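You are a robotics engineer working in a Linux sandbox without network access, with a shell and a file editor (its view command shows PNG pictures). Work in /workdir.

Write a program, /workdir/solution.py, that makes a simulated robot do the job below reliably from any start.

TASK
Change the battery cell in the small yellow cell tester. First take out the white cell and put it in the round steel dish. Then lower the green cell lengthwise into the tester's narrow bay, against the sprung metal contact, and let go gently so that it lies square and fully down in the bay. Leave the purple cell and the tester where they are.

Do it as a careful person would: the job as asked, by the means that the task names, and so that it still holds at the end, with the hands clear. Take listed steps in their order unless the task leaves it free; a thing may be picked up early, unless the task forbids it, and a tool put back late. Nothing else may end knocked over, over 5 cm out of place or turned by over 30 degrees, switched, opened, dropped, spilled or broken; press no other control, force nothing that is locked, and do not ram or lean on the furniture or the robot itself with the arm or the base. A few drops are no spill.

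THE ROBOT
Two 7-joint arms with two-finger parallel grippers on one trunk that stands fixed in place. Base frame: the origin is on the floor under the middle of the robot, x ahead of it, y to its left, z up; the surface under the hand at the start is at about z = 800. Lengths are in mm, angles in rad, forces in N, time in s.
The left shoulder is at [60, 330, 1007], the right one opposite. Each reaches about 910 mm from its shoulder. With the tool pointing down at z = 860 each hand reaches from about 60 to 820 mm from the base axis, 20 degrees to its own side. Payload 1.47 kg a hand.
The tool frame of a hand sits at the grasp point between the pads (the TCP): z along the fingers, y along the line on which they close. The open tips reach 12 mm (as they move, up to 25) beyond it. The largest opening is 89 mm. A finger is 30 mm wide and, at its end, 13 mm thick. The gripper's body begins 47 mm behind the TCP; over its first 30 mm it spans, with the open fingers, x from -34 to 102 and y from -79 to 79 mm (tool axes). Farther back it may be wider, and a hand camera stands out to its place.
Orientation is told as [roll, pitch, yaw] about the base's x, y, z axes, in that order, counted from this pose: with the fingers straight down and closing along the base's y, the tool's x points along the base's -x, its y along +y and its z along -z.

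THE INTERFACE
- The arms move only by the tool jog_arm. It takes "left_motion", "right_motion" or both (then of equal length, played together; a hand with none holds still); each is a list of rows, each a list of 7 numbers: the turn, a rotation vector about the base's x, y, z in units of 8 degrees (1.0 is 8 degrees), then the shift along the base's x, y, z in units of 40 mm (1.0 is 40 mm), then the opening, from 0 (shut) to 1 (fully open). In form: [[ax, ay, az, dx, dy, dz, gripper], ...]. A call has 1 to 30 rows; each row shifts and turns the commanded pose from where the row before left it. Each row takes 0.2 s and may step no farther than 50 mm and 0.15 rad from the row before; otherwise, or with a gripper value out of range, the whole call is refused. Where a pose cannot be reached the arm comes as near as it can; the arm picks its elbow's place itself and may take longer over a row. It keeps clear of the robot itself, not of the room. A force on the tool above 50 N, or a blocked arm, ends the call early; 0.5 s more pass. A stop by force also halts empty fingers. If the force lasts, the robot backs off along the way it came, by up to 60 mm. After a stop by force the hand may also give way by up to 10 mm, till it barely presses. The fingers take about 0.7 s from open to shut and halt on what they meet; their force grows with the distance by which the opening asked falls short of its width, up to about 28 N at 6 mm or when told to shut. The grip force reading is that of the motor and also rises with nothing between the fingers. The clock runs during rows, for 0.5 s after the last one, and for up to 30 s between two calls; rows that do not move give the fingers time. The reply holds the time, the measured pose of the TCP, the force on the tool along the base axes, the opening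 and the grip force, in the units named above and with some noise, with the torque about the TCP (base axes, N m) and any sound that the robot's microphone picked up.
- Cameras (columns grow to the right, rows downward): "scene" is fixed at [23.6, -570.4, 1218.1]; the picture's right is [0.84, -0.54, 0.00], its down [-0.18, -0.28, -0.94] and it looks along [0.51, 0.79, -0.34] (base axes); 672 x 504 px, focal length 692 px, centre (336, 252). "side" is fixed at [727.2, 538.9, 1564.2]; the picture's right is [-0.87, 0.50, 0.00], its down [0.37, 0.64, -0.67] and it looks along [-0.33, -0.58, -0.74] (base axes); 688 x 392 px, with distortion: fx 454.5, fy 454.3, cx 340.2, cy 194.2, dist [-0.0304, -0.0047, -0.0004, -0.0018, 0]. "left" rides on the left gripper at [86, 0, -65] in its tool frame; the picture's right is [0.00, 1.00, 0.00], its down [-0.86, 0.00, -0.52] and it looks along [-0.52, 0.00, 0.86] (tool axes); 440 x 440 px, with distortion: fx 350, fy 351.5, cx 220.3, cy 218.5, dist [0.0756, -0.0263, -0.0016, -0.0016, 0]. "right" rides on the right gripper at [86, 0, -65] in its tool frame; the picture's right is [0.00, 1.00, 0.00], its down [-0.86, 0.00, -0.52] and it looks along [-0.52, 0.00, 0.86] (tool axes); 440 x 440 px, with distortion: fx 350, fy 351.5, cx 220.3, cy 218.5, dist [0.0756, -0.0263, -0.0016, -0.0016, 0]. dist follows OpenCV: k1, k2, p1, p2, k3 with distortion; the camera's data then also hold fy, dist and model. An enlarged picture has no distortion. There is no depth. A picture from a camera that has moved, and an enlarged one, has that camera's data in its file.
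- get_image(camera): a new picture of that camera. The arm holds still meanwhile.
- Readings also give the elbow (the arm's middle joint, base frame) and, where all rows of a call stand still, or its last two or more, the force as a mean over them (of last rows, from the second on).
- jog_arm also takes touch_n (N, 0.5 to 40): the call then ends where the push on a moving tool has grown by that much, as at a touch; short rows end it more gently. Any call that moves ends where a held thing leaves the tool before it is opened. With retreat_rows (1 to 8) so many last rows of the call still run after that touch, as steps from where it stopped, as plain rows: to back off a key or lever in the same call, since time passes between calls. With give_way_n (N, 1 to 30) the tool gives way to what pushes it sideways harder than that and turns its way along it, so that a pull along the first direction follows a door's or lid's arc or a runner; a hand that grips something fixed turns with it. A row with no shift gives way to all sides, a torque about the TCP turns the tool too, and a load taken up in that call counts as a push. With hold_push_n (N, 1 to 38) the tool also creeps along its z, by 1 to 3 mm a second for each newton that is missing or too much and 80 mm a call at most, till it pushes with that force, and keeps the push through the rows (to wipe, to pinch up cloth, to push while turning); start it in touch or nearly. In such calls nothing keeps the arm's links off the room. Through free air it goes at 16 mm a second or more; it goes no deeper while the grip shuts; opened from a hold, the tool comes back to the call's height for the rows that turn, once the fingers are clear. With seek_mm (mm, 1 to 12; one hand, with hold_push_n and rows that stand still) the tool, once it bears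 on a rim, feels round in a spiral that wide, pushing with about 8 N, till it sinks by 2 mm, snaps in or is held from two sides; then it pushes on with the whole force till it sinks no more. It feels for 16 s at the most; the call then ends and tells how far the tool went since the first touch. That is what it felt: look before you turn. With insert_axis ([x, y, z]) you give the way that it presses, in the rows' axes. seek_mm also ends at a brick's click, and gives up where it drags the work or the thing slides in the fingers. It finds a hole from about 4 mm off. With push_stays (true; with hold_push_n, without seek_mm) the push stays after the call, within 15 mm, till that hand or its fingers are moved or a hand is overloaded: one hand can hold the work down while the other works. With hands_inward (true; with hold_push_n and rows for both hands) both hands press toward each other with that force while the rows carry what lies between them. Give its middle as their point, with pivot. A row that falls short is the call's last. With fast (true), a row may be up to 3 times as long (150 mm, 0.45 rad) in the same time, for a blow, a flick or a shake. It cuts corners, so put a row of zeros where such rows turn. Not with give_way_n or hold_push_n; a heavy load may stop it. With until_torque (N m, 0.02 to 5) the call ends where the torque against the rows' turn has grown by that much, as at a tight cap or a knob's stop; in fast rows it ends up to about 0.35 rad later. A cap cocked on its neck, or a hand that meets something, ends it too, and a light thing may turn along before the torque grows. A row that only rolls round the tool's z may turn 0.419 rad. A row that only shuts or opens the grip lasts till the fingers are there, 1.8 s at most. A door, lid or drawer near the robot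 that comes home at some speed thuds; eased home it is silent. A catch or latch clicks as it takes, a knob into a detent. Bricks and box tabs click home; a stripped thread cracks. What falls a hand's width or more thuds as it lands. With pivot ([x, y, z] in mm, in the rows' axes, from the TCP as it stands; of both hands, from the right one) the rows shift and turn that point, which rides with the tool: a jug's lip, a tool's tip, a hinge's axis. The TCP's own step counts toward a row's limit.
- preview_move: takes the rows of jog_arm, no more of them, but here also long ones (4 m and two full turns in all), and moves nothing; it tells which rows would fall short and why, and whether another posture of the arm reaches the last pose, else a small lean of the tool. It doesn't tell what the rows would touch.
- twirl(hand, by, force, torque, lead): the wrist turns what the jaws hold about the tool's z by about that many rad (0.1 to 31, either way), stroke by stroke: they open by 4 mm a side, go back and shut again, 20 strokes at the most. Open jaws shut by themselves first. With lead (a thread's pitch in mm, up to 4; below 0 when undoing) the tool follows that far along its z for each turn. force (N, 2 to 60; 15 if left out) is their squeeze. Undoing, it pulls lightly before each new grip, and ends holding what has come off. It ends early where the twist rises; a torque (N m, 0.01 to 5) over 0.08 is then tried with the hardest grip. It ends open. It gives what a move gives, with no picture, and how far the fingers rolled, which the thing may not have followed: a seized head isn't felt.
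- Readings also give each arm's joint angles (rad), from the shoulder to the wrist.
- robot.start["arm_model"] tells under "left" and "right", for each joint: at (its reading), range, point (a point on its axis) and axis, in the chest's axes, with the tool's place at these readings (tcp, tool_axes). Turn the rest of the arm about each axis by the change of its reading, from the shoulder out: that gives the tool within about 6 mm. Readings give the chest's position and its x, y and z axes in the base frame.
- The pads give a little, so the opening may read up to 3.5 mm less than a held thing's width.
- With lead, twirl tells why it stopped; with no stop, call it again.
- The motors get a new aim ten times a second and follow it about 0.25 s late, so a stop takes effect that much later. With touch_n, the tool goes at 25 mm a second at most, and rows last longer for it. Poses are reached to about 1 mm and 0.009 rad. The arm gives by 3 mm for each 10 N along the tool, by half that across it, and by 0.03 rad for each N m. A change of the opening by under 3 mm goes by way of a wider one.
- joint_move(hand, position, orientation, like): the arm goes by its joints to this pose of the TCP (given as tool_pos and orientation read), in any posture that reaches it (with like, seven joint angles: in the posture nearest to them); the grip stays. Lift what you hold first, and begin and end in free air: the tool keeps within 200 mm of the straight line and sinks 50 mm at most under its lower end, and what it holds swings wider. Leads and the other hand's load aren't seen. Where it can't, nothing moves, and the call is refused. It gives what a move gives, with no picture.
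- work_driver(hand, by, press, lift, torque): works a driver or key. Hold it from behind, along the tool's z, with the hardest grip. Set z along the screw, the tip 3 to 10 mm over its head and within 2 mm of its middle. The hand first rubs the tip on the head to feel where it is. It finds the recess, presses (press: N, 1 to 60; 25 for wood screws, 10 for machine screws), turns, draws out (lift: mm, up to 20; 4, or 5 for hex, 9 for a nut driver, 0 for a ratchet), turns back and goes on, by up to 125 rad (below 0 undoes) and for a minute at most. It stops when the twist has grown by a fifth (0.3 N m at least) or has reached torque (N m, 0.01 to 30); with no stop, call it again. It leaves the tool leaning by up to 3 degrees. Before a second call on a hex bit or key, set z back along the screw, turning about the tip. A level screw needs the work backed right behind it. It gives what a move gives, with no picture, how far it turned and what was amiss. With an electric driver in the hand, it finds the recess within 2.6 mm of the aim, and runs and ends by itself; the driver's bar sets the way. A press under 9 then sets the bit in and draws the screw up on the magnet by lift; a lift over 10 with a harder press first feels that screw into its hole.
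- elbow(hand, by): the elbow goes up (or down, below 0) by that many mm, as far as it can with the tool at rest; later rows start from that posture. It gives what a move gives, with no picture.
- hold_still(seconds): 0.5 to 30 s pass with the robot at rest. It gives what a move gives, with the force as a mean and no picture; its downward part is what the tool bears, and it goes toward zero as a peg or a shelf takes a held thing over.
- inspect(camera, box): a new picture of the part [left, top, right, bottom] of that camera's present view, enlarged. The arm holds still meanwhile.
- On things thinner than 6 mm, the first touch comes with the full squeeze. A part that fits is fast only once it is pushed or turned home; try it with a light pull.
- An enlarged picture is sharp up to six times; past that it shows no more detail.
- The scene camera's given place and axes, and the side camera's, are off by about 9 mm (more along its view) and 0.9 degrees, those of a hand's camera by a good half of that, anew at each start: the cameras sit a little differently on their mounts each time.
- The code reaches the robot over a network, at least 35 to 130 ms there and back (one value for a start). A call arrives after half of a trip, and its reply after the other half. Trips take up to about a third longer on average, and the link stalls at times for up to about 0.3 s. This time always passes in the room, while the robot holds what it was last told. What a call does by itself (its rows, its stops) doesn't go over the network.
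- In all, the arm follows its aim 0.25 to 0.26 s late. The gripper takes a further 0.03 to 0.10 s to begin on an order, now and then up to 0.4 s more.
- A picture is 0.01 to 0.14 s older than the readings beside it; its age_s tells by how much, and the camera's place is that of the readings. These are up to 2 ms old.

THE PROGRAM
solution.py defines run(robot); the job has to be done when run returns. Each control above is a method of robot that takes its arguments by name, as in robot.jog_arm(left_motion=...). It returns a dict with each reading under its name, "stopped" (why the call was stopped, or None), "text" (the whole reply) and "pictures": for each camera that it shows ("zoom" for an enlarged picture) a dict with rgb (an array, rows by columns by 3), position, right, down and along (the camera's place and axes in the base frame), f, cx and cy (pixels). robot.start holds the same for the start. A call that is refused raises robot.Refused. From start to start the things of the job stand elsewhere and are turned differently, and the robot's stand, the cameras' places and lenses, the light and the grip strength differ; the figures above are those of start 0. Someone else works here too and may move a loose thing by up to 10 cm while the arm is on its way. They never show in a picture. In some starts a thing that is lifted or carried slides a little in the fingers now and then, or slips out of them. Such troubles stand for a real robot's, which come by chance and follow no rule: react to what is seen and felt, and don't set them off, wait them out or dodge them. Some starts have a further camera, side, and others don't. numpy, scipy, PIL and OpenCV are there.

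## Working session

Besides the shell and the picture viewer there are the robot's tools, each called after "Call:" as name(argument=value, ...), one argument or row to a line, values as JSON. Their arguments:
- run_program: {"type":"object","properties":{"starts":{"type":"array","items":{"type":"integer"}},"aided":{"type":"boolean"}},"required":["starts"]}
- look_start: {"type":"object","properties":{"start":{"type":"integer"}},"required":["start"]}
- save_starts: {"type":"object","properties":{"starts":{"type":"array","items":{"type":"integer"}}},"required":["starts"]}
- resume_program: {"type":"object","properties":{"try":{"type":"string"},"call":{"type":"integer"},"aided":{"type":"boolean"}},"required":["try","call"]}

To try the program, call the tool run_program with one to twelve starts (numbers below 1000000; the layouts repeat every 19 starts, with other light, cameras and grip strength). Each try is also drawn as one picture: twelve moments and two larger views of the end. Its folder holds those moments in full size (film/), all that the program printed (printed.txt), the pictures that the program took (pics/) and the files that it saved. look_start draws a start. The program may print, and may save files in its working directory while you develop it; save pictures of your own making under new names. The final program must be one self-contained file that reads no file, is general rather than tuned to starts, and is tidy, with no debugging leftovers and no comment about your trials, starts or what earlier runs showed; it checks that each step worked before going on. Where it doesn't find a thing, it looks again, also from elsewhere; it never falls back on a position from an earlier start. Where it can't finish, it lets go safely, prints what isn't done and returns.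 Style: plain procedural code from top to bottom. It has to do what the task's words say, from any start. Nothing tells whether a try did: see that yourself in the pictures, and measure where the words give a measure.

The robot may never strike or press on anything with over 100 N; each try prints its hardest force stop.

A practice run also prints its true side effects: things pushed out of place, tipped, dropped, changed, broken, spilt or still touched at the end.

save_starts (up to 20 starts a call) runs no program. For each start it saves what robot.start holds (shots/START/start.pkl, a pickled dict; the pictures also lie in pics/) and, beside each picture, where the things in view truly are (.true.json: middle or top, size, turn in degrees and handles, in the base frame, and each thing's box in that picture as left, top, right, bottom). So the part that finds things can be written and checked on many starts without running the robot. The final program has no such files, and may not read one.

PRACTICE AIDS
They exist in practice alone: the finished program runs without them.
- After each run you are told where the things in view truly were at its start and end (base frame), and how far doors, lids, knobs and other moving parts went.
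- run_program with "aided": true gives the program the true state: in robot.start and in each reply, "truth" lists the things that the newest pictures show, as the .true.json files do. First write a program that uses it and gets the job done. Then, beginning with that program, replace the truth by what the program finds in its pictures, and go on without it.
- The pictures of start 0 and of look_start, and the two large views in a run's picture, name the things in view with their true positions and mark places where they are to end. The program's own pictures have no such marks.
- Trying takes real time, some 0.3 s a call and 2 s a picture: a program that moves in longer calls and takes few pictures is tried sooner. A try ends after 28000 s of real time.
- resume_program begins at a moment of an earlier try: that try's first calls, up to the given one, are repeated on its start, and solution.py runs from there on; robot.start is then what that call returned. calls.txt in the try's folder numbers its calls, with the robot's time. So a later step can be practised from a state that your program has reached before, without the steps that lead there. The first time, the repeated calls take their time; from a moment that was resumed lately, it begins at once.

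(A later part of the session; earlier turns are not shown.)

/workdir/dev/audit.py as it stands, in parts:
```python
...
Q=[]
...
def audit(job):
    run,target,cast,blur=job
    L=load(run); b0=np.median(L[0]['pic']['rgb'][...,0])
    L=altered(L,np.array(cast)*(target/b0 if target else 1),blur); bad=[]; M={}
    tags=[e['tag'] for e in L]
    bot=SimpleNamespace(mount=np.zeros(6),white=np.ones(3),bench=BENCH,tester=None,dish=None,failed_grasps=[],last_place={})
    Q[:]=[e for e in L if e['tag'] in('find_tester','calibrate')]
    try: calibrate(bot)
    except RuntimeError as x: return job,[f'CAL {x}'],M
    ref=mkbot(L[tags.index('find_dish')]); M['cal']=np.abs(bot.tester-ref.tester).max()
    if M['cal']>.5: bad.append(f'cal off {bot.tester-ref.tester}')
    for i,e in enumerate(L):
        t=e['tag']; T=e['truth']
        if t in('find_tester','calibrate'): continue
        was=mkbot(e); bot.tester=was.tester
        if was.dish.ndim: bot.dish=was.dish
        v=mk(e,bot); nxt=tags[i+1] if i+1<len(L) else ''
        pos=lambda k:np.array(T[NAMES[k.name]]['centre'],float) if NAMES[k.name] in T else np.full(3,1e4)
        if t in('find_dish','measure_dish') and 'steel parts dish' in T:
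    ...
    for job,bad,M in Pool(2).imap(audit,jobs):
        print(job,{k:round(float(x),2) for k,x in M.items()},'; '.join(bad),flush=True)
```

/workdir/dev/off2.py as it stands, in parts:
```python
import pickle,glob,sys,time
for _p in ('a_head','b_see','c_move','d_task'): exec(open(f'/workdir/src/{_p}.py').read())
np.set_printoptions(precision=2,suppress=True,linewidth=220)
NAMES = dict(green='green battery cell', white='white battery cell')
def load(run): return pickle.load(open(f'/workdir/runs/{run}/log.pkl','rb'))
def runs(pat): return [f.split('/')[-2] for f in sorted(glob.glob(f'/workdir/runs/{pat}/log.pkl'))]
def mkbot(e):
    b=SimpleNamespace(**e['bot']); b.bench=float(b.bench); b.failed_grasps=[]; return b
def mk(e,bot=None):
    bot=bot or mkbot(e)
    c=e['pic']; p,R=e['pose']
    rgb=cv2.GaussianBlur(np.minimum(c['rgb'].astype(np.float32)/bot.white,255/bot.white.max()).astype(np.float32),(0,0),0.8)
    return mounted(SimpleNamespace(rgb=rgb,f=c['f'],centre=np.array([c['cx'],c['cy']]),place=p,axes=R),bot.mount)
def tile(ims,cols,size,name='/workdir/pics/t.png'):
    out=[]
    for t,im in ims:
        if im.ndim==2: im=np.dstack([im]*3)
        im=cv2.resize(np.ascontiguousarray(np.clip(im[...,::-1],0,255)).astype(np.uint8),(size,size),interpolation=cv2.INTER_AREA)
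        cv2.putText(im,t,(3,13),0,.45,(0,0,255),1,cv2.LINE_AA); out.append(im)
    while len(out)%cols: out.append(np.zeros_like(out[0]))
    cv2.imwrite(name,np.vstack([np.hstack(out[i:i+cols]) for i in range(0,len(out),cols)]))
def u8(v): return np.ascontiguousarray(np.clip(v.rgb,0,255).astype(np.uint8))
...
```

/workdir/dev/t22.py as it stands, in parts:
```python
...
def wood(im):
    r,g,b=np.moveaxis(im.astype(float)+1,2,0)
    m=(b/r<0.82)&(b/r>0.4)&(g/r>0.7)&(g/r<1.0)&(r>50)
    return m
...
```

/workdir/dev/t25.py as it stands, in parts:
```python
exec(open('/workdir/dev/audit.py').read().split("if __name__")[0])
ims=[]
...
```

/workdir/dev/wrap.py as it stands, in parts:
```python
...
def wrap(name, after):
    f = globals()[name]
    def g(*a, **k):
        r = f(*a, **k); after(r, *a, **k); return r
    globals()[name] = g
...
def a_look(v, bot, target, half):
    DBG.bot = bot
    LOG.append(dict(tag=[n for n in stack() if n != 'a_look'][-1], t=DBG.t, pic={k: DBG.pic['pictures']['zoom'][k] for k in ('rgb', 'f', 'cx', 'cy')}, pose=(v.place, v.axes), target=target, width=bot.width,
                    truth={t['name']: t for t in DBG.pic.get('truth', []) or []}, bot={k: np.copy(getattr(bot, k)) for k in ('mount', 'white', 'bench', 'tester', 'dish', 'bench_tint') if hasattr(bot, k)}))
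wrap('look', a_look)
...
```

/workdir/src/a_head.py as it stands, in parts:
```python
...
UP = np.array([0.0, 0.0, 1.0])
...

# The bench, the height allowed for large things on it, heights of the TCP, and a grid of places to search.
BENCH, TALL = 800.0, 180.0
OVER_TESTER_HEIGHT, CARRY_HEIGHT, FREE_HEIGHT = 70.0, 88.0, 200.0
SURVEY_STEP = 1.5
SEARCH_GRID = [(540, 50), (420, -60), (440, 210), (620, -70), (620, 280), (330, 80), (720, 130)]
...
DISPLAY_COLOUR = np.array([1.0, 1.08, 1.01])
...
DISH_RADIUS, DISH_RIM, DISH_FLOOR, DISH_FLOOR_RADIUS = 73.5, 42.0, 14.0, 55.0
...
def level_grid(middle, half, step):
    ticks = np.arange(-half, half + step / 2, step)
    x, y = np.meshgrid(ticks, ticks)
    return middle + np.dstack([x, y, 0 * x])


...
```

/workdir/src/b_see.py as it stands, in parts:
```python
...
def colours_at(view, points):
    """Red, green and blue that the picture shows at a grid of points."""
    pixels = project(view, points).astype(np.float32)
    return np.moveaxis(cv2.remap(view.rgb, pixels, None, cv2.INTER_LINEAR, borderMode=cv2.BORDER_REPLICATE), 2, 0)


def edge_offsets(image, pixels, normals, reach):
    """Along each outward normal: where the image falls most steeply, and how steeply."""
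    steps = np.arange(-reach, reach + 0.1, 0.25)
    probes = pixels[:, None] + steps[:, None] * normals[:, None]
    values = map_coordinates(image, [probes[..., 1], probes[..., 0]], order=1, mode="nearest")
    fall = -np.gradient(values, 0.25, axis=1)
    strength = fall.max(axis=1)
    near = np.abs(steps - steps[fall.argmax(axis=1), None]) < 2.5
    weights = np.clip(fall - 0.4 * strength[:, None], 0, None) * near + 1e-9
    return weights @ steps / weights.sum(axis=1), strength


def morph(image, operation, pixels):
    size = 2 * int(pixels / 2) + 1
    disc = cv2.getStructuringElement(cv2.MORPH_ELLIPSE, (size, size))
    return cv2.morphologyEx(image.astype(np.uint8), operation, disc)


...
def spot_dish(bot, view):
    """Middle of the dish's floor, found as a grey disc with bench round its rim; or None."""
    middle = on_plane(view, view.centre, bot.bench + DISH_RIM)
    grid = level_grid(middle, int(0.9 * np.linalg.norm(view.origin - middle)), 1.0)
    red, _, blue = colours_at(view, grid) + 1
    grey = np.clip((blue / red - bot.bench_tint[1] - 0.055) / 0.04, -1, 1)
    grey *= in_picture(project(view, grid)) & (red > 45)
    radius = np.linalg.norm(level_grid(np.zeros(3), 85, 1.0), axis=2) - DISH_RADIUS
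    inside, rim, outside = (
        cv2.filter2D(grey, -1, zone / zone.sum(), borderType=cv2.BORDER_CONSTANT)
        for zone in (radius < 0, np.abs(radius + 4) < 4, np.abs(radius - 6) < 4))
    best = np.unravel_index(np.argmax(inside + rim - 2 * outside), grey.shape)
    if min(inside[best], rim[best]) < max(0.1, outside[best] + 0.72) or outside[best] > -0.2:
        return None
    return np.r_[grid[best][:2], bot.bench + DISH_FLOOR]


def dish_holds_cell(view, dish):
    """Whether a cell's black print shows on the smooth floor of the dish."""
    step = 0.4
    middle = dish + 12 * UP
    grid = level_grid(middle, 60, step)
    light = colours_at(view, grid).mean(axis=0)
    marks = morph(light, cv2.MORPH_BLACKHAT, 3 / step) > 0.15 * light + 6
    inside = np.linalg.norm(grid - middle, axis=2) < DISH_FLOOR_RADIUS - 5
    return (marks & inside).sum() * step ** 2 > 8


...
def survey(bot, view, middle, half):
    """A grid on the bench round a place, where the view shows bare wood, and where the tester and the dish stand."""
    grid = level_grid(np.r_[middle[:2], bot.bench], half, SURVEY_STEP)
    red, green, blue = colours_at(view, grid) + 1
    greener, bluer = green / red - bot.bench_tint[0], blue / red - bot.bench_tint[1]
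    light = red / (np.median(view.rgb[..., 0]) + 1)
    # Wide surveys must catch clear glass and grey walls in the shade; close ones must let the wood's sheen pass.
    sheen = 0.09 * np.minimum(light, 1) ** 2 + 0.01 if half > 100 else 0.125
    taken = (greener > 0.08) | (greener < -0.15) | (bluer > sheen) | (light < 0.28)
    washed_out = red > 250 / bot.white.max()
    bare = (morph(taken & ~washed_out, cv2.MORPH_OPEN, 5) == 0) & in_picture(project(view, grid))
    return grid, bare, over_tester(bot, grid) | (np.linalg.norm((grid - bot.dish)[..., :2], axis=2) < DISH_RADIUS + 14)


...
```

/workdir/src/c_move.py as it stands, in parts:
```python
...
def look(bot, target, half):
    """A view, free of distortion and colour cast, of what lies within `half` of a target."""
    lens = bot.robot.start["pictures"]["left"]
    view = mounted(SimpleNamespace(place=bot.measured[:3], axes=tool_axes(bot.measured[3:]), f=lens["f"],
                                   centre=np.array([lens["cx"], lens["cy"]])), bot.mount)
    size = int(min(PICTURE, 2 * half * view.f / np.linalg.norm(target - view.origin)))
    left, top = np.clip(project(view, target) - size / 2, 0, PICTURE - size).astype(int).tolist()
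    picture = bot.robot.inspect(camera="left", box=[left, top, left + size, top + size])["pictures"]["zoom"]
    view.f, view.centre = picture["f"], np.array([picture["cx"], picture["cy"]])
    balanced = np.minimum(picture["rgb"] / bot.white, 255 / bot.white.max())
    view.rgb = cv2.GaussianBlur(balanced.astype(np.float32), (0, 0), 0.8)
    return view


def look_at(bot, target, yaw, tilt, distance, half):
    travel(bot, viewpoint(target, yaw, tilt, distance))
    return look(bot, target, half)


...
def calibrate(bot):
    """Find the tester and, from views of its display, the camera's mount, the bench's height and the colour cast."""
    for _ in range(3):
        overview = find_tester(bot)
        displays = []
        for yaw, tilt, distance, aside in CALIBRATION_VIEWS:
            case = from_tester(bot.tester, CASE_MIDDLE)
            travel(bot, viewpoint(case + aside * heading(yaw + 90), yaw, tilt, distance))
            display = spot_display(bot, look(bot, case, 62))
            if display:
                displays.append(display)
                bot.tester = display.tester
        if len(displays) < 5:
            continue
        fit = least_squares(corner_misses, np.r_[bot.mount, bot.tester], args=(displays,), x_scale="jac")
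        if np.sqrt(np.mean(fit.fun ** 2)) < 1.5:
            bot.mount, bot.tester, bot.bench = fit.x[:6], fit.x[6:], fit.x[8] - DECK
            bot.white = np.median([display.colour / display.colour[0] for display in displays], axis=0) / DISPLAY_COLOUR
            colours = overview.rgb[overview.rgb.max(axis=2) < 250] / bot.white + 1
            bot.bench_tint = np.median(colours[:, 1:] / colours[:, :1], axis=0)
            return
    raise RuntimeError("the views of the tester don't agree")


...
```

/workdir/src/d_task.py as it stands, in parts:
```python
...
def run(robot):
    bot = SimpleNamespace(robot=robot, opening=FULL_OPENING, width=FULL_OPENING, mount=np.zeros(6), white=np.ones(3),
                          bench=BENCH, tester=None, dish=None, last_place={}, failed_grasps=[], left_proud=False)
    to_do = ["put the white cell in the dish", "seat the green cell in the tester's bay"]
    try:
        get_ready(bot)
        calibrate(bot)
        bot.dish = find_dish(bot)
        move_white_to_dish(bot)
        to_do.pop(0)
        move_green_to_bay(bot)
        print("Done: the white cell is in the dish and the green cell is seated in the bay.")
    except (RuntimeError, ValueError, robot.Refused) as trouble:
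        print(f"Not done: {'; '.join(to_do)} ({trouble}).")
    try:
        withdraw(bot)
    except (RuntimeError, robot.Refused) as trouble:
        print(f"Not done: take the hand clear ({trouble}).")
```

```bash
cd /workdir && cat > dev/t27.py <<'E'
exec(open('/workdir/dev/off2.py').read())
def area(view,dish,size=3,rel=.15,ab=6):
    step = 0.4
    middle = dish + 12 * UP
    grid = level_grid(middle, 60, step)
    light = colours_at(view, grid).mean(axis=0)
    marks = morph(light, cv2.MORPH_BLACKHAT, size / step) > rel * light + ab
    inside = np.linalg.norm(grid - middle, axis=2) < DISH_FLOOR_RADIUS - 5
    return (marks & inside).sum() * step ** 2
V=[(3,.15,6),(3,.1,4),(4,.1,4),(5,.1,4),(5,.15,6),(4,.07,4)]
rows=[];keep=[];tints=[]
for run in runs('0*'):
    try: L=load(run)
    except Exception: continue
    if not isinstance(L,list) or not L or 'bot' not in L[0] or 'pic' not in L[0]: continue
    for i,e in enumerate(L):
        T=e['truth']
        if 'steel parts dish' not in T or e['width']<50 or 'bench_tint' not in e['bot'] or not e['bot']['dish'].ndim: continue
        bot=mkbot(e); v=mk(e,bot); d=np.array(T['steel parts dish']['centre'],float)
        if e['tag'] not in('measure_dish',) or np.hypot(*(bot.dish-d)[:2])>6: continue
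        has=NAMES['white'] in T and np.hypot(*(np.array(T[NAMES['white']]['centre'])-d)[:2])<55
        rows.append([has]+[area(v,bot.dish,*x) for x in V]); keep.append((f'{run} {i} {rows[-1][1]:.0f}',u8(v)))
R=np.array(rows)
for k,x in enumerate(V,1): print(x,'with',(R[:,0]==1).sum(),np.sort(R[R[:,0]==1,k])[:8],'without',(R[:,0]==0).sum(),np.sort(R[R[:,0]==0,k])[-5:])
o=[i for i in np.argsort(R[:,1]) if R[i,0]][:8]+[i for i in np.argsort(-R[:,3]) if not R[i,0]][:4]
tile([keep[i] for i in o],6,260)
E
python dev/t27.py
```

```text
(3, 0.15, 6) with 59 [ 8.32 37.92 40.48 47.68 48.96 49.6  52.8  54.08] without 22 [0. 0. 0. 0. 0.]
(3, 0.1, 4) with 59 [23.2  59.84 62.24 73.76 77.44 78.4  88.96 91.84] without 22 [0. 0. 0. 0. 0.]
(4, 0.1, 4) with 59 [ 75.52  94.72  97.28  98.24 128.48 139.36 145.44 150.24] without 22 [0. 0. 0. 0. 0.]
(5, 0.1, 4) with 59 [ 81.76 104.16 138.72 143.68 148.32 152.   163.36 165.76] without 22 [0.   0.   0.   0.   4.96]
(5, 0.15, 6) with 59 [ 56.16  74.72  86.24  86.24  98.08 104.   108.64 113.28] without 22 [0. 0. 0. 0. 0.]
(4, 0.07, 4) with 59 [ 90.08 109.6  112.64 123.2  156.64 161.6  166.88 174.88] without 22 [0. 0. 0. 0. 0.]
```

View /workdir/pics/t.png

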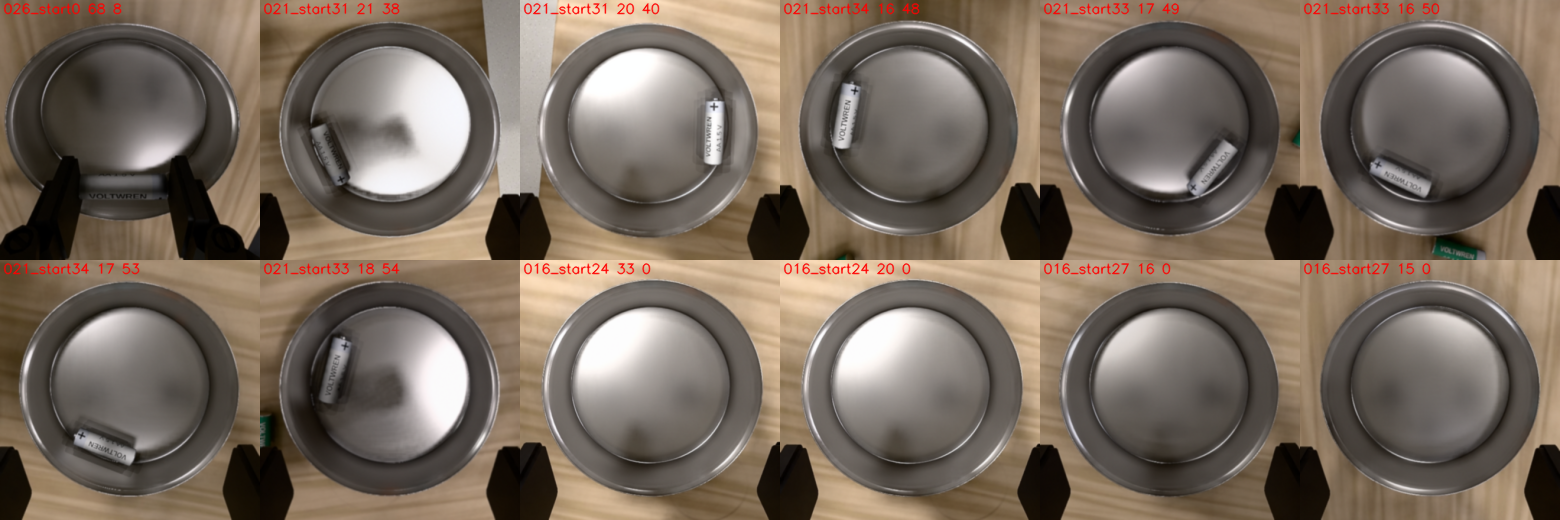

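```bash
cd /workdir && python - <<'E'
def sub(p,old,new):
    s=open(p).read(); assert old in s,old; open(p,'w').write(s.replace(old,new))
A,B,C,D=['/workdir/src/'+n+'.py' for n in('a_head','b_see','c_move','d_task')]
sub(B,"morph(light, cv2.MORPH_BLACKHAT, 3 / step) > 0.15 * light + 6","morph(light, cv2.MORPH_BLACKHAT, 4 / step) > 0.1 * light + 4")
sub(B,".sum() * step ** 2 > 8",".sum() * step ** 2 > 20")
sub(A,"BENCH, TALL = 800.0, 180.0\n","BENCH, TALL = 800.0, 180.0\nWOOD_COLOUR = np.array([1.0, 0.85, 0.68])\n")
sub(A,"# The bench, the height allowed for large things on it, heights of the TCP, and a grid of places to search.","# The bench, the height allowed for large things on it, its colour, heights of the TCP, and a grid of places to search.")
sub(B,'''def edge_offsets(''','''def wood_colour(rgb):
    """Colour of the wood in a picture of the bench, as shares of its red."""
    red, _, blue = np.moveaxis(rgb, 2, 0)
    colours = rgb[(red > 60) & (red < 0.98 * rgb.max()) & (blue < 0.85 * red)]
    return np.median(colours / colours[:, :1], axis=0) if len(colours) else WOOD_COLOUR


def edge_offsets(''')
sub(C,'''            bot.white = np.median([display.colour / display.colour[0] for display in displays], axis=0) / DISPLAY_COLOUR
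            colours = overview.rgb[overview.rgb.max(axis=2) < 250] / bot.white + 1
            bot.bench_tint = np.median(colours[:, 1:] / colours[:, :1], axis=0)
''','''            cast = np.median([display.colour / display.colour[0] for display in displays], axis=0) / DISPLAY_COLOUR
            bot.white, bot.wood = bot.white * cast, wood_colour(overview.rgb) / cast
''')
sub(C,'''the bench's height and the colour cast."""
    for _ in range(3):
''','''the bench's height and the colour cast."""
    bot.white = wood_colour(bot.robot.start["pictures"]["left"]["rgb"]) / WOOD_COLOUR
    for _ in range(3):
''')
sub(B,"bot.bench_tint[1] - 0.055","bot.wood[2] - 0.055")
sub(B,"green / red - bot.bench_tint[0], blue / red - bot.bench_tint[1]","green / red - bot.wood[1], blue / red - bot.wood[2]")
sub(D,'''mount=np.zeros(6), white=np.ones(3),
                          bench=BENCH, tester=None,''','''mount=np.zeros(6), bench=BENCH,
                          tester=None,''')
sub('/workdir/dev/audit.py',"failed_grasps=[],last_place={})","failed_grasps=[],last_place={},robot=SimpleNamespace(start=dict(pictures=dict(left=L[0]['pic']))))")
sub('/workdir/dev/audit.py',"    if M['cal']>.5:","    M['w']=np.abs(bot.white/np.array(cast)*cast[0]-ref.white).max(); M['tg'],M['tb']=bot.wood[1:]-ref.wood[1:]\n    if M['cal']>.5:")
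sub('/workdir/dev/off2.py',"b.failed_grasps=[]; return b","b.failed_grasps=[]\n    if 'bench_tint' in e['bot']: b.wood=np.r_[1,b.bench_tint]\n    return b")
sub('/workdir/dev/wrap.py',"'bench_tint')","'wood')")
sub('/workdir/dev/audit.py',"round(float(x),2)","round(float(x),3)")
E
grep -n "bench_tint" src/*.py; python dev/audit.py '039*,028*' '[(0,(1,1,1),0)]' | cut -c1-150; python dev/audit.py '039*,028_start11*,028_start3[678],028_start40' '[(250,(1,1,1),0),(280,(1,1,1),0),(0,(1,.87,.8),0),(0,(.88,1,1.08),0),(0,(1,1,.82),0),(0,(.95,.95,1.15),0),(0,(1,1,1),1.6)]' | awk -f dev/f.awk
```

```text
('039_start1032', 0, (1, 1, 1), 0) {'cal': 0.0, 'w': 0.001, 'tg': -0.003, 'tb': -0.007, 'match': 0.978} 
('039_start1069', 0, (1, 1, 1), 0) {'cal': 0.002, 'w': 0.001, 'tg': -0.0, 'tb': 0.0, 'match': 0.891} 
('039_start1073', 0, (1, 1, 1), 0) {'cal': 0.0, 'w': 0.0, 'tg': -0.002, 'tb': -0.007, 'match': 0.881} 
('039_start1096', 0, (1, 1, 1), 0) {'cal': 0.001, 'w': 0.001, 'tg': -0.001, 'tb': -0.004, 'match': 0.924} 25 seat [ 0.78 -0.03]
('039_start1114', 0, (1, 1, 1), 0) {'cal': 0.001, 'w': 0.001, 'tg': 0.0, 'tb': -0.001, 'match': 0.958} 
('039_start1115', 0, (1, 1, 1), 0) {'cal': 0.195, 'w': 0.001, 'tg': -0.008, 'tb': -0.015, 'match': 0.989} 
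('039_start139', 0, (1, 1, 1), 0) {'cal': 0.0, 'w': 0.0, 'tg': -0.002, 'tb': -0.005, 'match': 0.78} 
('028_start114', 0, (1, 1, 1), 0) {'cal': 0.003, 'w': 0.001, 'tg': -0.0, 'tb': -0.002, 'match': 0.983} 
('028_start116', 0, (1, 1, 1), 0) {'cal': 0.0, 'w': 0.001, 'tg': -0.002, 'tb': -0.006, 'match': 0.989} 
('028_start36', 0, (1, 1, 1), 0) {'cal': 0.002, 'w': 0.0, 'tg': -0.001, 'tb': -0.003, 'match': 0.848} 
('028_start37', 0, (1, 1, 1), 0) {'cal': 0.001, 'w': 0.001, 'tg': -0.002, 'tb': -0.007, 'match': 0.975} 25 seat [0.7  0.22]
('028_start38', 0, (1, 1, 1), 0) {'cal': 0.001, 'w': 0.002, 'tg': 0.0, 'tb': -0.003, 'match': 0.992} 
('028_start39', 0, (1, 1, 1), 0) {'cal': 0.001, 'w': 0.0, 'tg': -0.003, 'tb': -0.007, 'match': 0.949} 19 grasp green (270, 11, 60, 20.0) 0
('028_start40', 0, (1, 1, 1), 0) {'cal': 0.0, 'w': 0.001, 'tg': -0.002, 'tb': -0.006, 'match': 0.975} 25 seat [0.79 0.35]; 28 seat [0.63 0.14]
('028_start9', 0, (1, 1, 1), 0) {'cal': 0.034, 'w': 0.001, 'tg': -0.001, 'tb': -0.005, 'match': 0.804} 19 grasp white (0, 12, 22, 23.0) 0; 25 grasp wh
('039_start1032', 250, (1, 1, 1), 0) {'cal': 0.022, 'w': 0.066, 'tg': 0.042, 'tb': -0.028, 'match': 0.958} 10 dish None
('039_start1073', 250, (1, 1, 1), 0) {'cal': 0.008, 'w': 0.065, 'tg': 0.05, 'tb': -0.022, 'match': 0.89} 16 dish None
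('039_start1096', 250, (1, 1, 1), 0) {'cal': 0.021, 'w': 0.011, 'tg': -0.001, 'tb': -0.022, 'match': 0.924} 25 seat [ 0.96 -0.01]
('028_start38', 250, (1, 1, 1), 0) {'cal': 0.016, 'w': 0.004, 'tg': -0.006, 'tb': -0.022, 'match': 0.992} 17 dish None
('028_start40', 250, (1, 1, 1), 0) {'cal': 0.016, 'w': 0.045, 'tg': 0.027, 'tb': -0.026, 'match': 0.941} 17 dish None; 
('039_start1032', 280, (1, 1, 1), 0) {'cal': 0.045, 'w': 0.091, 'tg': 0.061, 'tb': -0.032, 'match': 0.949} 10 dish None; 11 dish None; 16 dish None; 17 dish None
('039_start1069', 280, (1, 1, 1), 0) {'cal': 0.008, 'w': 0.04, 'tg': 0.021, 'tb': -0.028, 'match': 1.0} 13 dish None; 14 dish None; 19 dish None; 22 examine white None; 25 dish None; 26 dish None
('039_start1073', 280, (1, 1, 1), 0) {'cal': 0.012, 'w': 0.078, 'tg': 0.051, 'tb': -0.037, 'match': 0.873} 11 dish None; 12 spot white; 16 dish None; 17 dish None
('039_start1096', 280, (1, 1, 1), 0) {'cal': 0.052, 'w': 0.055, 'tg': 0.102, 'tb': 0.072, 'match': 0.915} 10 dish None; 11 dish None; 16 dish None; 17 dish None; 25 seat [ 1.09 -0.11]; 
('039_start1114', 280, (1, 1, 1), 0) {'cal': 0.015, 'w': 0.086, 'tg': 0.072, 'tb': 0.007, 'match': 0.932} 13 dish None; 14 dish None; 19 dish None; 20 dish None
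('039_start1115', 280, (1, 1, 1), 0) {'cal': 0.195, 'w': 0.065, 'tg': 0.046, 'tb': -0.024, 'match': 0.989} 20 dish None
('039_start139', 280, (1, 1, 1), 0) {'cal': 0.021, 'w': 0.053, 'tg': 0.103, 'tb': 0.083, 'match': 0.788} 10 dish None; 11 dish None; 16 dish None; 17 dish None
('028_start114', 280, (1, 1, 1), 0) {'cal': 0.008, 'w': 0.084, 'tg': 0.057, 'tb': -0.019, 'match': 0.975} 11 dish None; 16 dish None; 17 dish None; 27 dish None; 28 dish None
('028_start116', 280, (1, 1, 1), 0) {'cal': 0.034, 'w': 0.084, 'tg': 0.066, 'tb': -0.007, 'match': 0.949} 16 dish None
('028_start36', 280, (1, 1, 1), 0) {'cal': 0.021, 'w': 0.102, 'tg': 0.071, 'tb': -0.002, 'match': 0.907} 16 dish None; 17 dish None; 26 dish None; 27 dish None
('028_start37', 280, (1, 1, 1), 0) {'cal': 0.023, 'w': 0.009, 'tg': -0.005, 'tb': -0.043, 'match': 0.966} 17 dish None; 
('028_start38', 280, (1, 1, 1), 0) {'cal': 0.026, 'w': 0.079, 'tg': 0.056, 'tb': -0.012, 'match': 0.983} 11 dish None; 16 dish None; 17 dish None
('028_start40', 280, (1, 1, 1), 0) {'cal': 0.028, 'w': 0.078, 'tg': 0.055, 'tb': -0.023, 'match': 0.941} 10 dish None; 11 dish None; 12 spot white; 16 dish None; 17 dish None;  
('039_start1032', 0, (0.88, 1, 1.08), 0) {} CAL out of pictures
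('039_start1032', 0, (0.95, 0.95, 1.15), 0) {'cal': 0.121, 'w': 0.299, 'tg': -0.118, 'tb': -0.529} 10 dish None; 11 dish None; 12 spot white; 13 examine white None; 16 dish None; 17 dish None; 18 spot green; 19 examine green None; 22 label [-8.35 10.34]; 24 label None
('039_start1115', 0, (0.95, 0.95, 1.15), 0) {'cal': 0.195, 'w': 0.068, 'tg': 0.049, 'tb': -0.019, 'match': 0.989} 20 dish None
70 clean
```

```bash
cd /workdir && cat > dev/ed.py <<'E'
def sub(p,old,new):
    s=open(p).read(); assert old in s,old; open(p,'w').write(s.replace(old,new))
A,B,C,D=['/workdir/src/'+n+'.py' for n in('a_head','b_see','c_move','d_task')]
E
python - <<'E'
exec(open('/workdir/dev/ed.py').read())
sub(B,'''def wood_colour(rgb):
    """Colour of the wood in a picture of the bench, as shares of its red."""
    red, _, blue = np.moveaxis(rgb, 2, 0)
    colours = rgb[(red > 60) & (red < 0.98 * rgb.max()) & (blue < 0.85 * red)]
    return np.median(colours / colours[:, :1], axis=0) if len(colours) else WOOD_COLOUR
''','''def wood_colour(view):
    """Colour of the wood, as shares of its red, in a view that shows mostly bench."""
    colours = view.rgb.reshape(-1, 3) + 1
    shares = colours / colours[:, :1]
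    typical = np.abs(shares - np.median(shares, axis=0)).max(axis=1) < 0.12
    return np.median(shares[typical & (colours[:, 0] < view.washed_out)], axis=0)
''')
sub(C,'''    bot.white = wood_colour(bot.robot.start["pictures"]["left"]["rgb"]) / WOOD_COLOUR
''','''    bot.white = wood_colour(look_at(bot, np.r_[SEARCH_GRID[0], bot.bench], 10, 12, 380, 380)) / WOOD_COLOUR
''')
sub(C,'''            cast = np.median([display.colour / display.colour[0] for display in displays], axis=0) / DISPLAY_COLOUR
            bot.white, bot.wood = bot.white * cast, wood_colour(overview.rgb) / cast
''','''            least_glare = min((display.colour for display in displays), key=np.sum)
            cast = least_glare / least_glare[0] / DISPLAY_COLOUR
            bot.white, bot.wood = bot.white * cast, wood_colour(overview) / cast
''')
sub(C,'''    view.rgb = cv2.GaussianBlur(balanced.astype(np.float32), (0, 0), 0.8)
''','''    view.rgb, view.washed_out = cv2.GaussianBlur(balanced.astype(np.float32), (0, 0), 0.8), 250 / bot.white.max()
''')
sub(B,'''    washed_out = red > 250 / bot.white.max()
    bare = (morph(taken & ~washed_out, cv2.MORPH_OPEN, 5) == 0)''','''    bare = (morph(taken & (red < view.washed_out), cv2.MORPH_OPEN, 5) == 0)''')
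sub(B,'''    red, _, blue = colours_at(view, grid) + 1
    grey =''','''    red, green, blue = colours_at(view, grid) + 1
    red = np.maximum(red, (red > view.washed_out) * green / bot.wood[1])
    grey =''')
sub(D,'''mount=np.zeros(6), bench=BENCH,
                          tester=None,''','''mount=np.zeros(6), white=np.ones(3),
                          bench=BENCH, tester=None,''')
sub('/workdir/dev/off2.py',"place=p,axes=R)","place=p,axes=R,washed_out=250/bot.white.max())")
sub('/workdir/dev/audit.py',"    try: calibrate(bot)","    if Q[0]['tag']!='calibrate': Q.insert(0,Q[0])\n    try: calibrate(bot)")
E
python dev/audit.py '039*,028*' '[(0,(1,1,1),0)]' | cut -c1-130; python dev/audit.py '039*,028_start11*,028_start3[678],028_start40' '[(250,(1,1,1),0),(280,(1,1,1),0),(0,(1,.87,.8),0),(0,(.88,1,1.08),0),(0,(1,1,.82),0),(0,(.95,.95,1.15),0),(0,(1,1,1),1.6)]' | awk -f dev/f.awk
```

```text
('039_start1032', 0, (1, 1, 1), 0) {'cal': 0.0, 'w': 0.008, 'tg': -0.008, 'tb': -0.004, 'match': 0.978} 
('039_start1069', 0, (1, 1, 1), 0) {'cal': 0.001, 'w': 0.007, 'tg': -0.001, 'tb': 0.009, 'match': 0.891} 
('039_start1073', 0, (1, 1, 1), 0) {'cal': 0.001, 'w': 0.005, 'tg': -0.001, 'tb': -0.002, 'match': 0.881} 
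('039_start1096', 0, (1, 1, 1), 0) {'cal': 0.001, 'w': 0.004, 'tg': -0.001, 'tb': 0.001, 'match': 0.924} 25 seat [ 0.78 -0.03]
('039_start1114', 0, (1, 1, 1), 0) {'cal': 0.001, 'w': 0.005, 'tg': -0.003, 'tb': 0.006, 'match': 0.958} 
('039_start1115', 0, (1, 1, 1), 0) {'cal': 0.194, 'w': 0.003, 'tg': -0.004, 'tb': 0.005, 'match': 0.989} 
('039_start139', 0, (1, 1, 1), 0) {'cal': 0.0, 'w': 0.006, 'tg': -0.003, 'tb': 0.002, 'match': 0.78} 
('028_start114', 0, (1, 1, 1), 0) {'cal': 0.003, 'w': 0.007, 'tg': 0.001, 'tb': 0.006, 'match': 0.983} 
('028_start116', 0, (1, 1, 1), 0) {'cal': 0.0, 'w': 0.006, 'tg': -0.005, 'tb': -0.001, 'match': 0.992} 
('028_start36', 0, (1, 1, 1), 0) {'cal': 0.002, 'w': 0.004, 'tg': -0.002, 'tb': 0.003, 'match': 0.848} 
('028_start37', 0, (1, 1, 1), 0) {'cal': 0.001, 'w': 0.005, 'tg': -0.005, 'tb': -0.001, 'match': 0.975} 25 seat [0.7  0.21]
('028_start38', 0, (1, 1, 1), 0) {'cal': 0.003, 'w': 0.005, 'tg': -0.001, 'tb': 0.004, 'match': 0.992} 
('028_start39', 0, (1, 1, 1), 0) {'cal': 0.001, 'w': 0.005, 'tg': -0.005, 'tb': -0.002, 'match': 0.949} 19 grasp green (270, 11, 6
('028_start40', 0, (1, 1, 1), 0) {'cal': 0.0, 'w': 0.006, 'tg': -0.004, 'tb': -0.001, 'match': 0.975} 25 seat [0.79 0.35]; 28 seat
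('028_start9', 0, (1, 1, 1), 0) {'cal': 0.034, 'w': 0.004, 'tg': -0.004, 'tb': 0.0, 'match': 0.804} 19 grasp white (0, 12, 22, 23.
('039_start1032', 250, (1, 1, 1), 0) {'cal': 0.022, 'w': 0.008, 'tg': 0.089, 'tb': 0.196, 'match': 0.958} 10 dish None; 11 dish None; 16 dish None; 17 dish None
('039_start1096', 250, (1, 1, 1), 0) {'cal': 0.021, 'w': 0.003, 'tg': -0.012, 'tb': -0.018, 'match': 0.924} 25 seat [ 0.96 -0.03]
('039_start1032', 280, (1, 1, 1), 0) {'cal': 0.036, 'w': 0.278, 'tg': 0.185, 'tb': 0.115, 'match': 0.902} 10 dish None; 11 dish None; 16 dish None; 17 dish None; 19 grasp green (0, 12, 22, 23.0) 0
('039_start1069', 280, (1, 1, 1), 0) {'cal': 0.01, 'w': 0.008, 'tg': -0.005, 'tb': -0.006, 'match': 1.0} 22 examine white None
('039_start1073', 280, (1, 1, 1), 0) {'cal': 0.017, 'w': 0.178, 'tg': 0.126, 'tb': 0.129, 'match': 0.89} 11 dish None; 16 dish None; 17 dish None; 22 grasp green (90, 0, 60, 20.0) 0
('039_start1096', 280, (1, 1, 1), 0) {'cal': 0.059, 'w': 0.213, 'tg': 0.108, 'tb': 0.069, 'match': 0.826} 10 dish None; 11 dish None; 16 dish None; 17 dish None; 19 grasp green (270, 11, 60, 20.0) 0; 25 seat [ 1.09 -0.21]; 
('039_start1115', 280, (1, 1, 1), 0) {'cal': 0.195, 'w': 0.195, 'tg': 0.115, 'tb': 0.14, 'match': 0.783} 20 dish None; 21 dish None
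('039_start139', 280, (1, 1, 1), 0) {'cal': 0.031, 'w': 0.062, 'tg': 0.11, 'tb': 0.195, 'match': 0.78} 10 dish None; 11 dish None; 16 dish None; 17 dish None; 19 grasp green (0, 12, 22, 23.0) 0; 23 grasp green (90, 0, 60, 20.0) -6; 29 seat [-0.12 -0.62]
('028_start116', 280, (1, 1, 1), 0) {'cal': 0.052, 'w': 0.007, 'tg': 0.139, 'tb': 0.279, 'match': 0.949} 10 dish None; 11 dish None; 16 dish None; 17 dish None; 19 grasp green (270, 0, 60, 20.0) 0
('028_start36', 280, (1, 1, 1), 0) {'cal': 0.029, 'w': 0.004, 'tg': 0.101, 'tb': 0.242, 'match': 0.88} 10 dish None; 11 dish None; 16 dish None; 17 dish None; 26 dish None; 27 dish None; 29 grasp green (90, 0, 60, 20.0) 0; 34 grasp green (90, 0, 60, 20.0) 0; 39 grasp green (180, 24, 22, 23.0) 0
('028_start37', 280, (1, 1, 1), 0) {'cal': 0.029, 'w': 0.005, 'tg': 0.139, 'tb': 0.285, 'match': 0.966} 11 dish None; 16 dish None; 17 dish None; 
('028_start40', 280, (1, 1, 1), 0) {'cal': 0.039, 'w': 0.201, 'tg': 0.119, 'tb': 0.116, 'match': 0.859} 10 dish None; 11 dish None; 16 dish None; 17 dish None; 19 grasp green (270, 6, 60, 20.0) 0;  
('039_start1115', 0, (0.88, 1, 1.08), 0) {'cal': 0.197, 'w': 0.005, 'tg': 0.084, 'tb': 0.206, 'match': 0.989} 20 dish None; 21 dish None
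('039_start1115', 0, (0.95, 0.95, 1.15), 0) {'cal': 0.198, 'w': 0.019, 'tg': 0.105, 'tb': 0.208, 'match': 0.989} 20 dish None; 21 dish None
77 clean
```

```bash
cd /workdir && python - <<'E'
exec(open('/workdir/dev/ed.py').read())
sub(B,'''    """Colour of the wood, as shares of its red, in a view that shows mostly bench."""
    colours = view.rgb.reshape(-1, 3) + 1
    shares = colours / colours[:, :1]
    typical = np.abs(shares - np.median(shares, axis=0)).max(axis=1) < 0.12
    return np.median(shares[typical & (colours[:, 0] < view.washed_out)], axis=0)
''','''    """Colour of the wood as shares of its red, from the less blue of the well exposed pixels in a view of the bench."""
    colours = view.rgb[(view.rgb[..., 0] > 60) & (view.rgb.max(axis=2) < view.washed_out)]
    shares = colours / colours[:, :1]
    return np.median(shares[shares[:, 2] < np.percentile(shares[:, 2], 20) + 0.08], axis=0)
''')
E
python dev/audit.py '039*,028*' '[(0,(1,1,1),0)]' | cut -c1-130; python dev/audit.py '039*,028_start11*,028_start3[678],028_start40' '[(250,(1,1,1),0),(280,(1,1,1),0),(0,(1,.87,.8),0),(0,(.88,1,1.08),0),(0,(1,1,.82),0),(0,(.95,.95,1.15),0),(100,(1,1,1),1.6)]' | awk -f dev/f.awk
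```

```text
('039_start1032', 0, (1, 1, 1), 0) {'cal': 0.0, 'w': 0.008, 'tg': -0.01, 'tb': -0.008, 'match': 0.978} 
('039_start1069', 0, (1, 1, 1), 0) {'cal': 0.0, 'w': 0.007, 'tg': -0.003, 'tb': 0.004, 'match': 0.891} 
('039_start1073', 0, (1, 1, 1), 0) {'cal': 0.0, 'w': 0.005, 'tg': -0.003, 'tb': -0.005, 'match': 0.881} 
('039_start1096', 0, (1, 1, 1), 0) {'cal': 0.0, 'w': 0.004, 'tg': -0.003, 'tb': -0.003, 'match': 0.924} 25 seat [ 0.78 -0.03]
('039_start1114', 0, (1, 1, 1), 0) {'cal': 0.001, 'w': 0.005, 'tg': -0.005, 'tb': 0.002, 'match': 0.958} 
('039_start1115', 0, (1, 1, 1), 0) {'cal': 0.196, 'w': 0.003, 'tg': -0.011, 'tb': -0.017, 'match': 0.989} 
('039_start139', 0, (1, 1, 1), 0) {'cal': 0.0, 'w': 0.006, 'tg': -0.005, 'tb': -0.004, 'match': 0.78} 
('028_start114', 0, (1, 1, 1), 0) {'cal': 0.003, 'w': 0.007, 'tg': -0.001, 'tb': 0.002, 'match': 0.983} 
('028_start116', 0, (1, 1, 1), 0) {'cal': 0.0, 'w': 0.006, 'tg': -0.007, 'tb': -0.006, 'match': 0.992} 
('028_start36', 0, (1, 1, 1), 0) {'cal': 0.003, 'w': 0.004, 'tg': -0.005, 'tb': -0.004, 'match': 0.848} 
('028_start37', 0, (1, 1, 1), 0) {'cal': 0.001, 'w': 0.005, 'tg': -0.006, 'tb': -0.005, 'match': 0.975} 25 seat [0.7  0.21]
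('028_start38', 0, (1, 1, 1), 0) {'cal': 0.001, 'w': 0.005, 'tg': -0.003, 'tb': 0.0, 'match': 0.992} 
('028_start39', 0, (1, 1, 1), 0) {'cal': 0.001, 'w': 0.005, 'tg': -0.007, 'tb': -0.007, 'match': 0.949} 19 grasp green (270, 11, 6
('028_start40', 0, (1, 1, 1), 0) {'cal': 0.0, 'w': 0.006, 'tg': -0.006, 'tb': -0.006, 'match': 0.975} 25 seat [0.79 0.35]; 28 seat
('028_start9', 0, (1, 1, 1), 0) {'cal': 0.034, 'w': 0.004, 'tg': -0.006, 'tb': -0.004, 'match': 0.804} 19 grasp white (0, 12, 22, 
('039_start1096', 250, (1, 1, 1), 0) {'cal': 0.022, 'w': 0.003, 'tg': -0.015, 'tb': -0.028, 'match': 0.924} 25 seat [ 0.96 -0.03]
('039_start1032', 280, (1, 1, 1), 0) {'cal': 0.045, 'w': 0.033, 'tg': 0.004, 'tb': -0.076, 'match': 0.949} 10 dish None; 11 dish None; 16 dish None; 17 dish None
('039_start1069', 280, (1, 1, 1), 0) {'cal': 0.006, 'w': 0.009, 'tg': -0.056, 'tb': -0.18, 'match': 1.0} 13 dish None; 14 dish None; 19 dish None; 20 dish None; 22 examine white None; 25 dish None; 26 dish None; 28 grasp green (180, -12, 22, 23.0) -5
('039_start1073', 280, (1, 1, 1), 0) {'cal': 0.013, 'w': 0.072, 'tg': 0.039, 'tb': -0.035, 'match': 0.864} 11 dish None; 12 spot white; 16 dish None; 17 dish None
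('039_start1096', 280, (1, 1, 1), 0) {'cal': 0.053, 'w': 0.08, 'tg': 0.054, 'tb': -0.02, 'match': 0.907} 10 dish None; 12 spot white; 25 seat [ 1.08 -0.14]; 
('039_start1114', 280, (1, 1, 1), 0) {'cal': 0.017, 'w': 0.006, 'tg': -0.036, 'tb': -0.079, 'match': 0.941} 13 dish None; 14 dish None; 19 dish None; 20 dish None
('039_start139', 280, (1, 1, 1), 0) {'cal': 0.022, 'w': 0.009, 'tg': -0.015, 'tb': -0.065, 'match': 0.78} 10 dish None
('028_start114', 280, (1, 1, 1), 0) {'cal': 0.007, 'w': 0.076, 'tg': -0.045, 'tb': -0.162, 'match': 0.975} 11 dish None; 16 dish None; 17 dish None; 24 grasp white (270, -6, 60, 20.0) 0; 27 dish None; 28 dish None; 30 grasp green (270, 0, 60, 20.0) -3
('028_start36', 280, (1, 1, 1), 0) {'cal': 0.023, 'w': 0.005, 'tg': -0.029, 'tb': -0.081, 'match': 0.88} 11 dish None; 16 dish None; 17 dish None; 26 dish None; 27 dish None
('028_start37', 280, (1, 1, 1), 0) {'cal': 0.025, 'w': 0.004, 'tg': -0.019, 'tb': -0.053, 'match': 0.966} 17 dish None; 
('028_start38', 280, (1, 1, 1), 0) {'cal': 0.027, 'w': 0.132, 'tg': -0.027, 'tb': -0.118, 'match': 0.983} 11 dish None; 16 dish None; 17 dish None; 19 grasp green (270, 6, 60, 20.0) 0
('028_start40', 280, (1, 1, 1), 0) {'cal': 0.029, 'w': 0.02, 'tg': -0.003, 'tb': -0.05, 'match': 0.941} 16 dish None; 17 dish None;  
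('039_start1115', 100, (1, 1, 1), 1.6) {'cal': 0.192, 'w': 0.005, 'tg': 0.008, 'tb': 0.013, 'match': 0.978} 23 grasp white (270, 0, 60, 20.0) -27
78 clean
```

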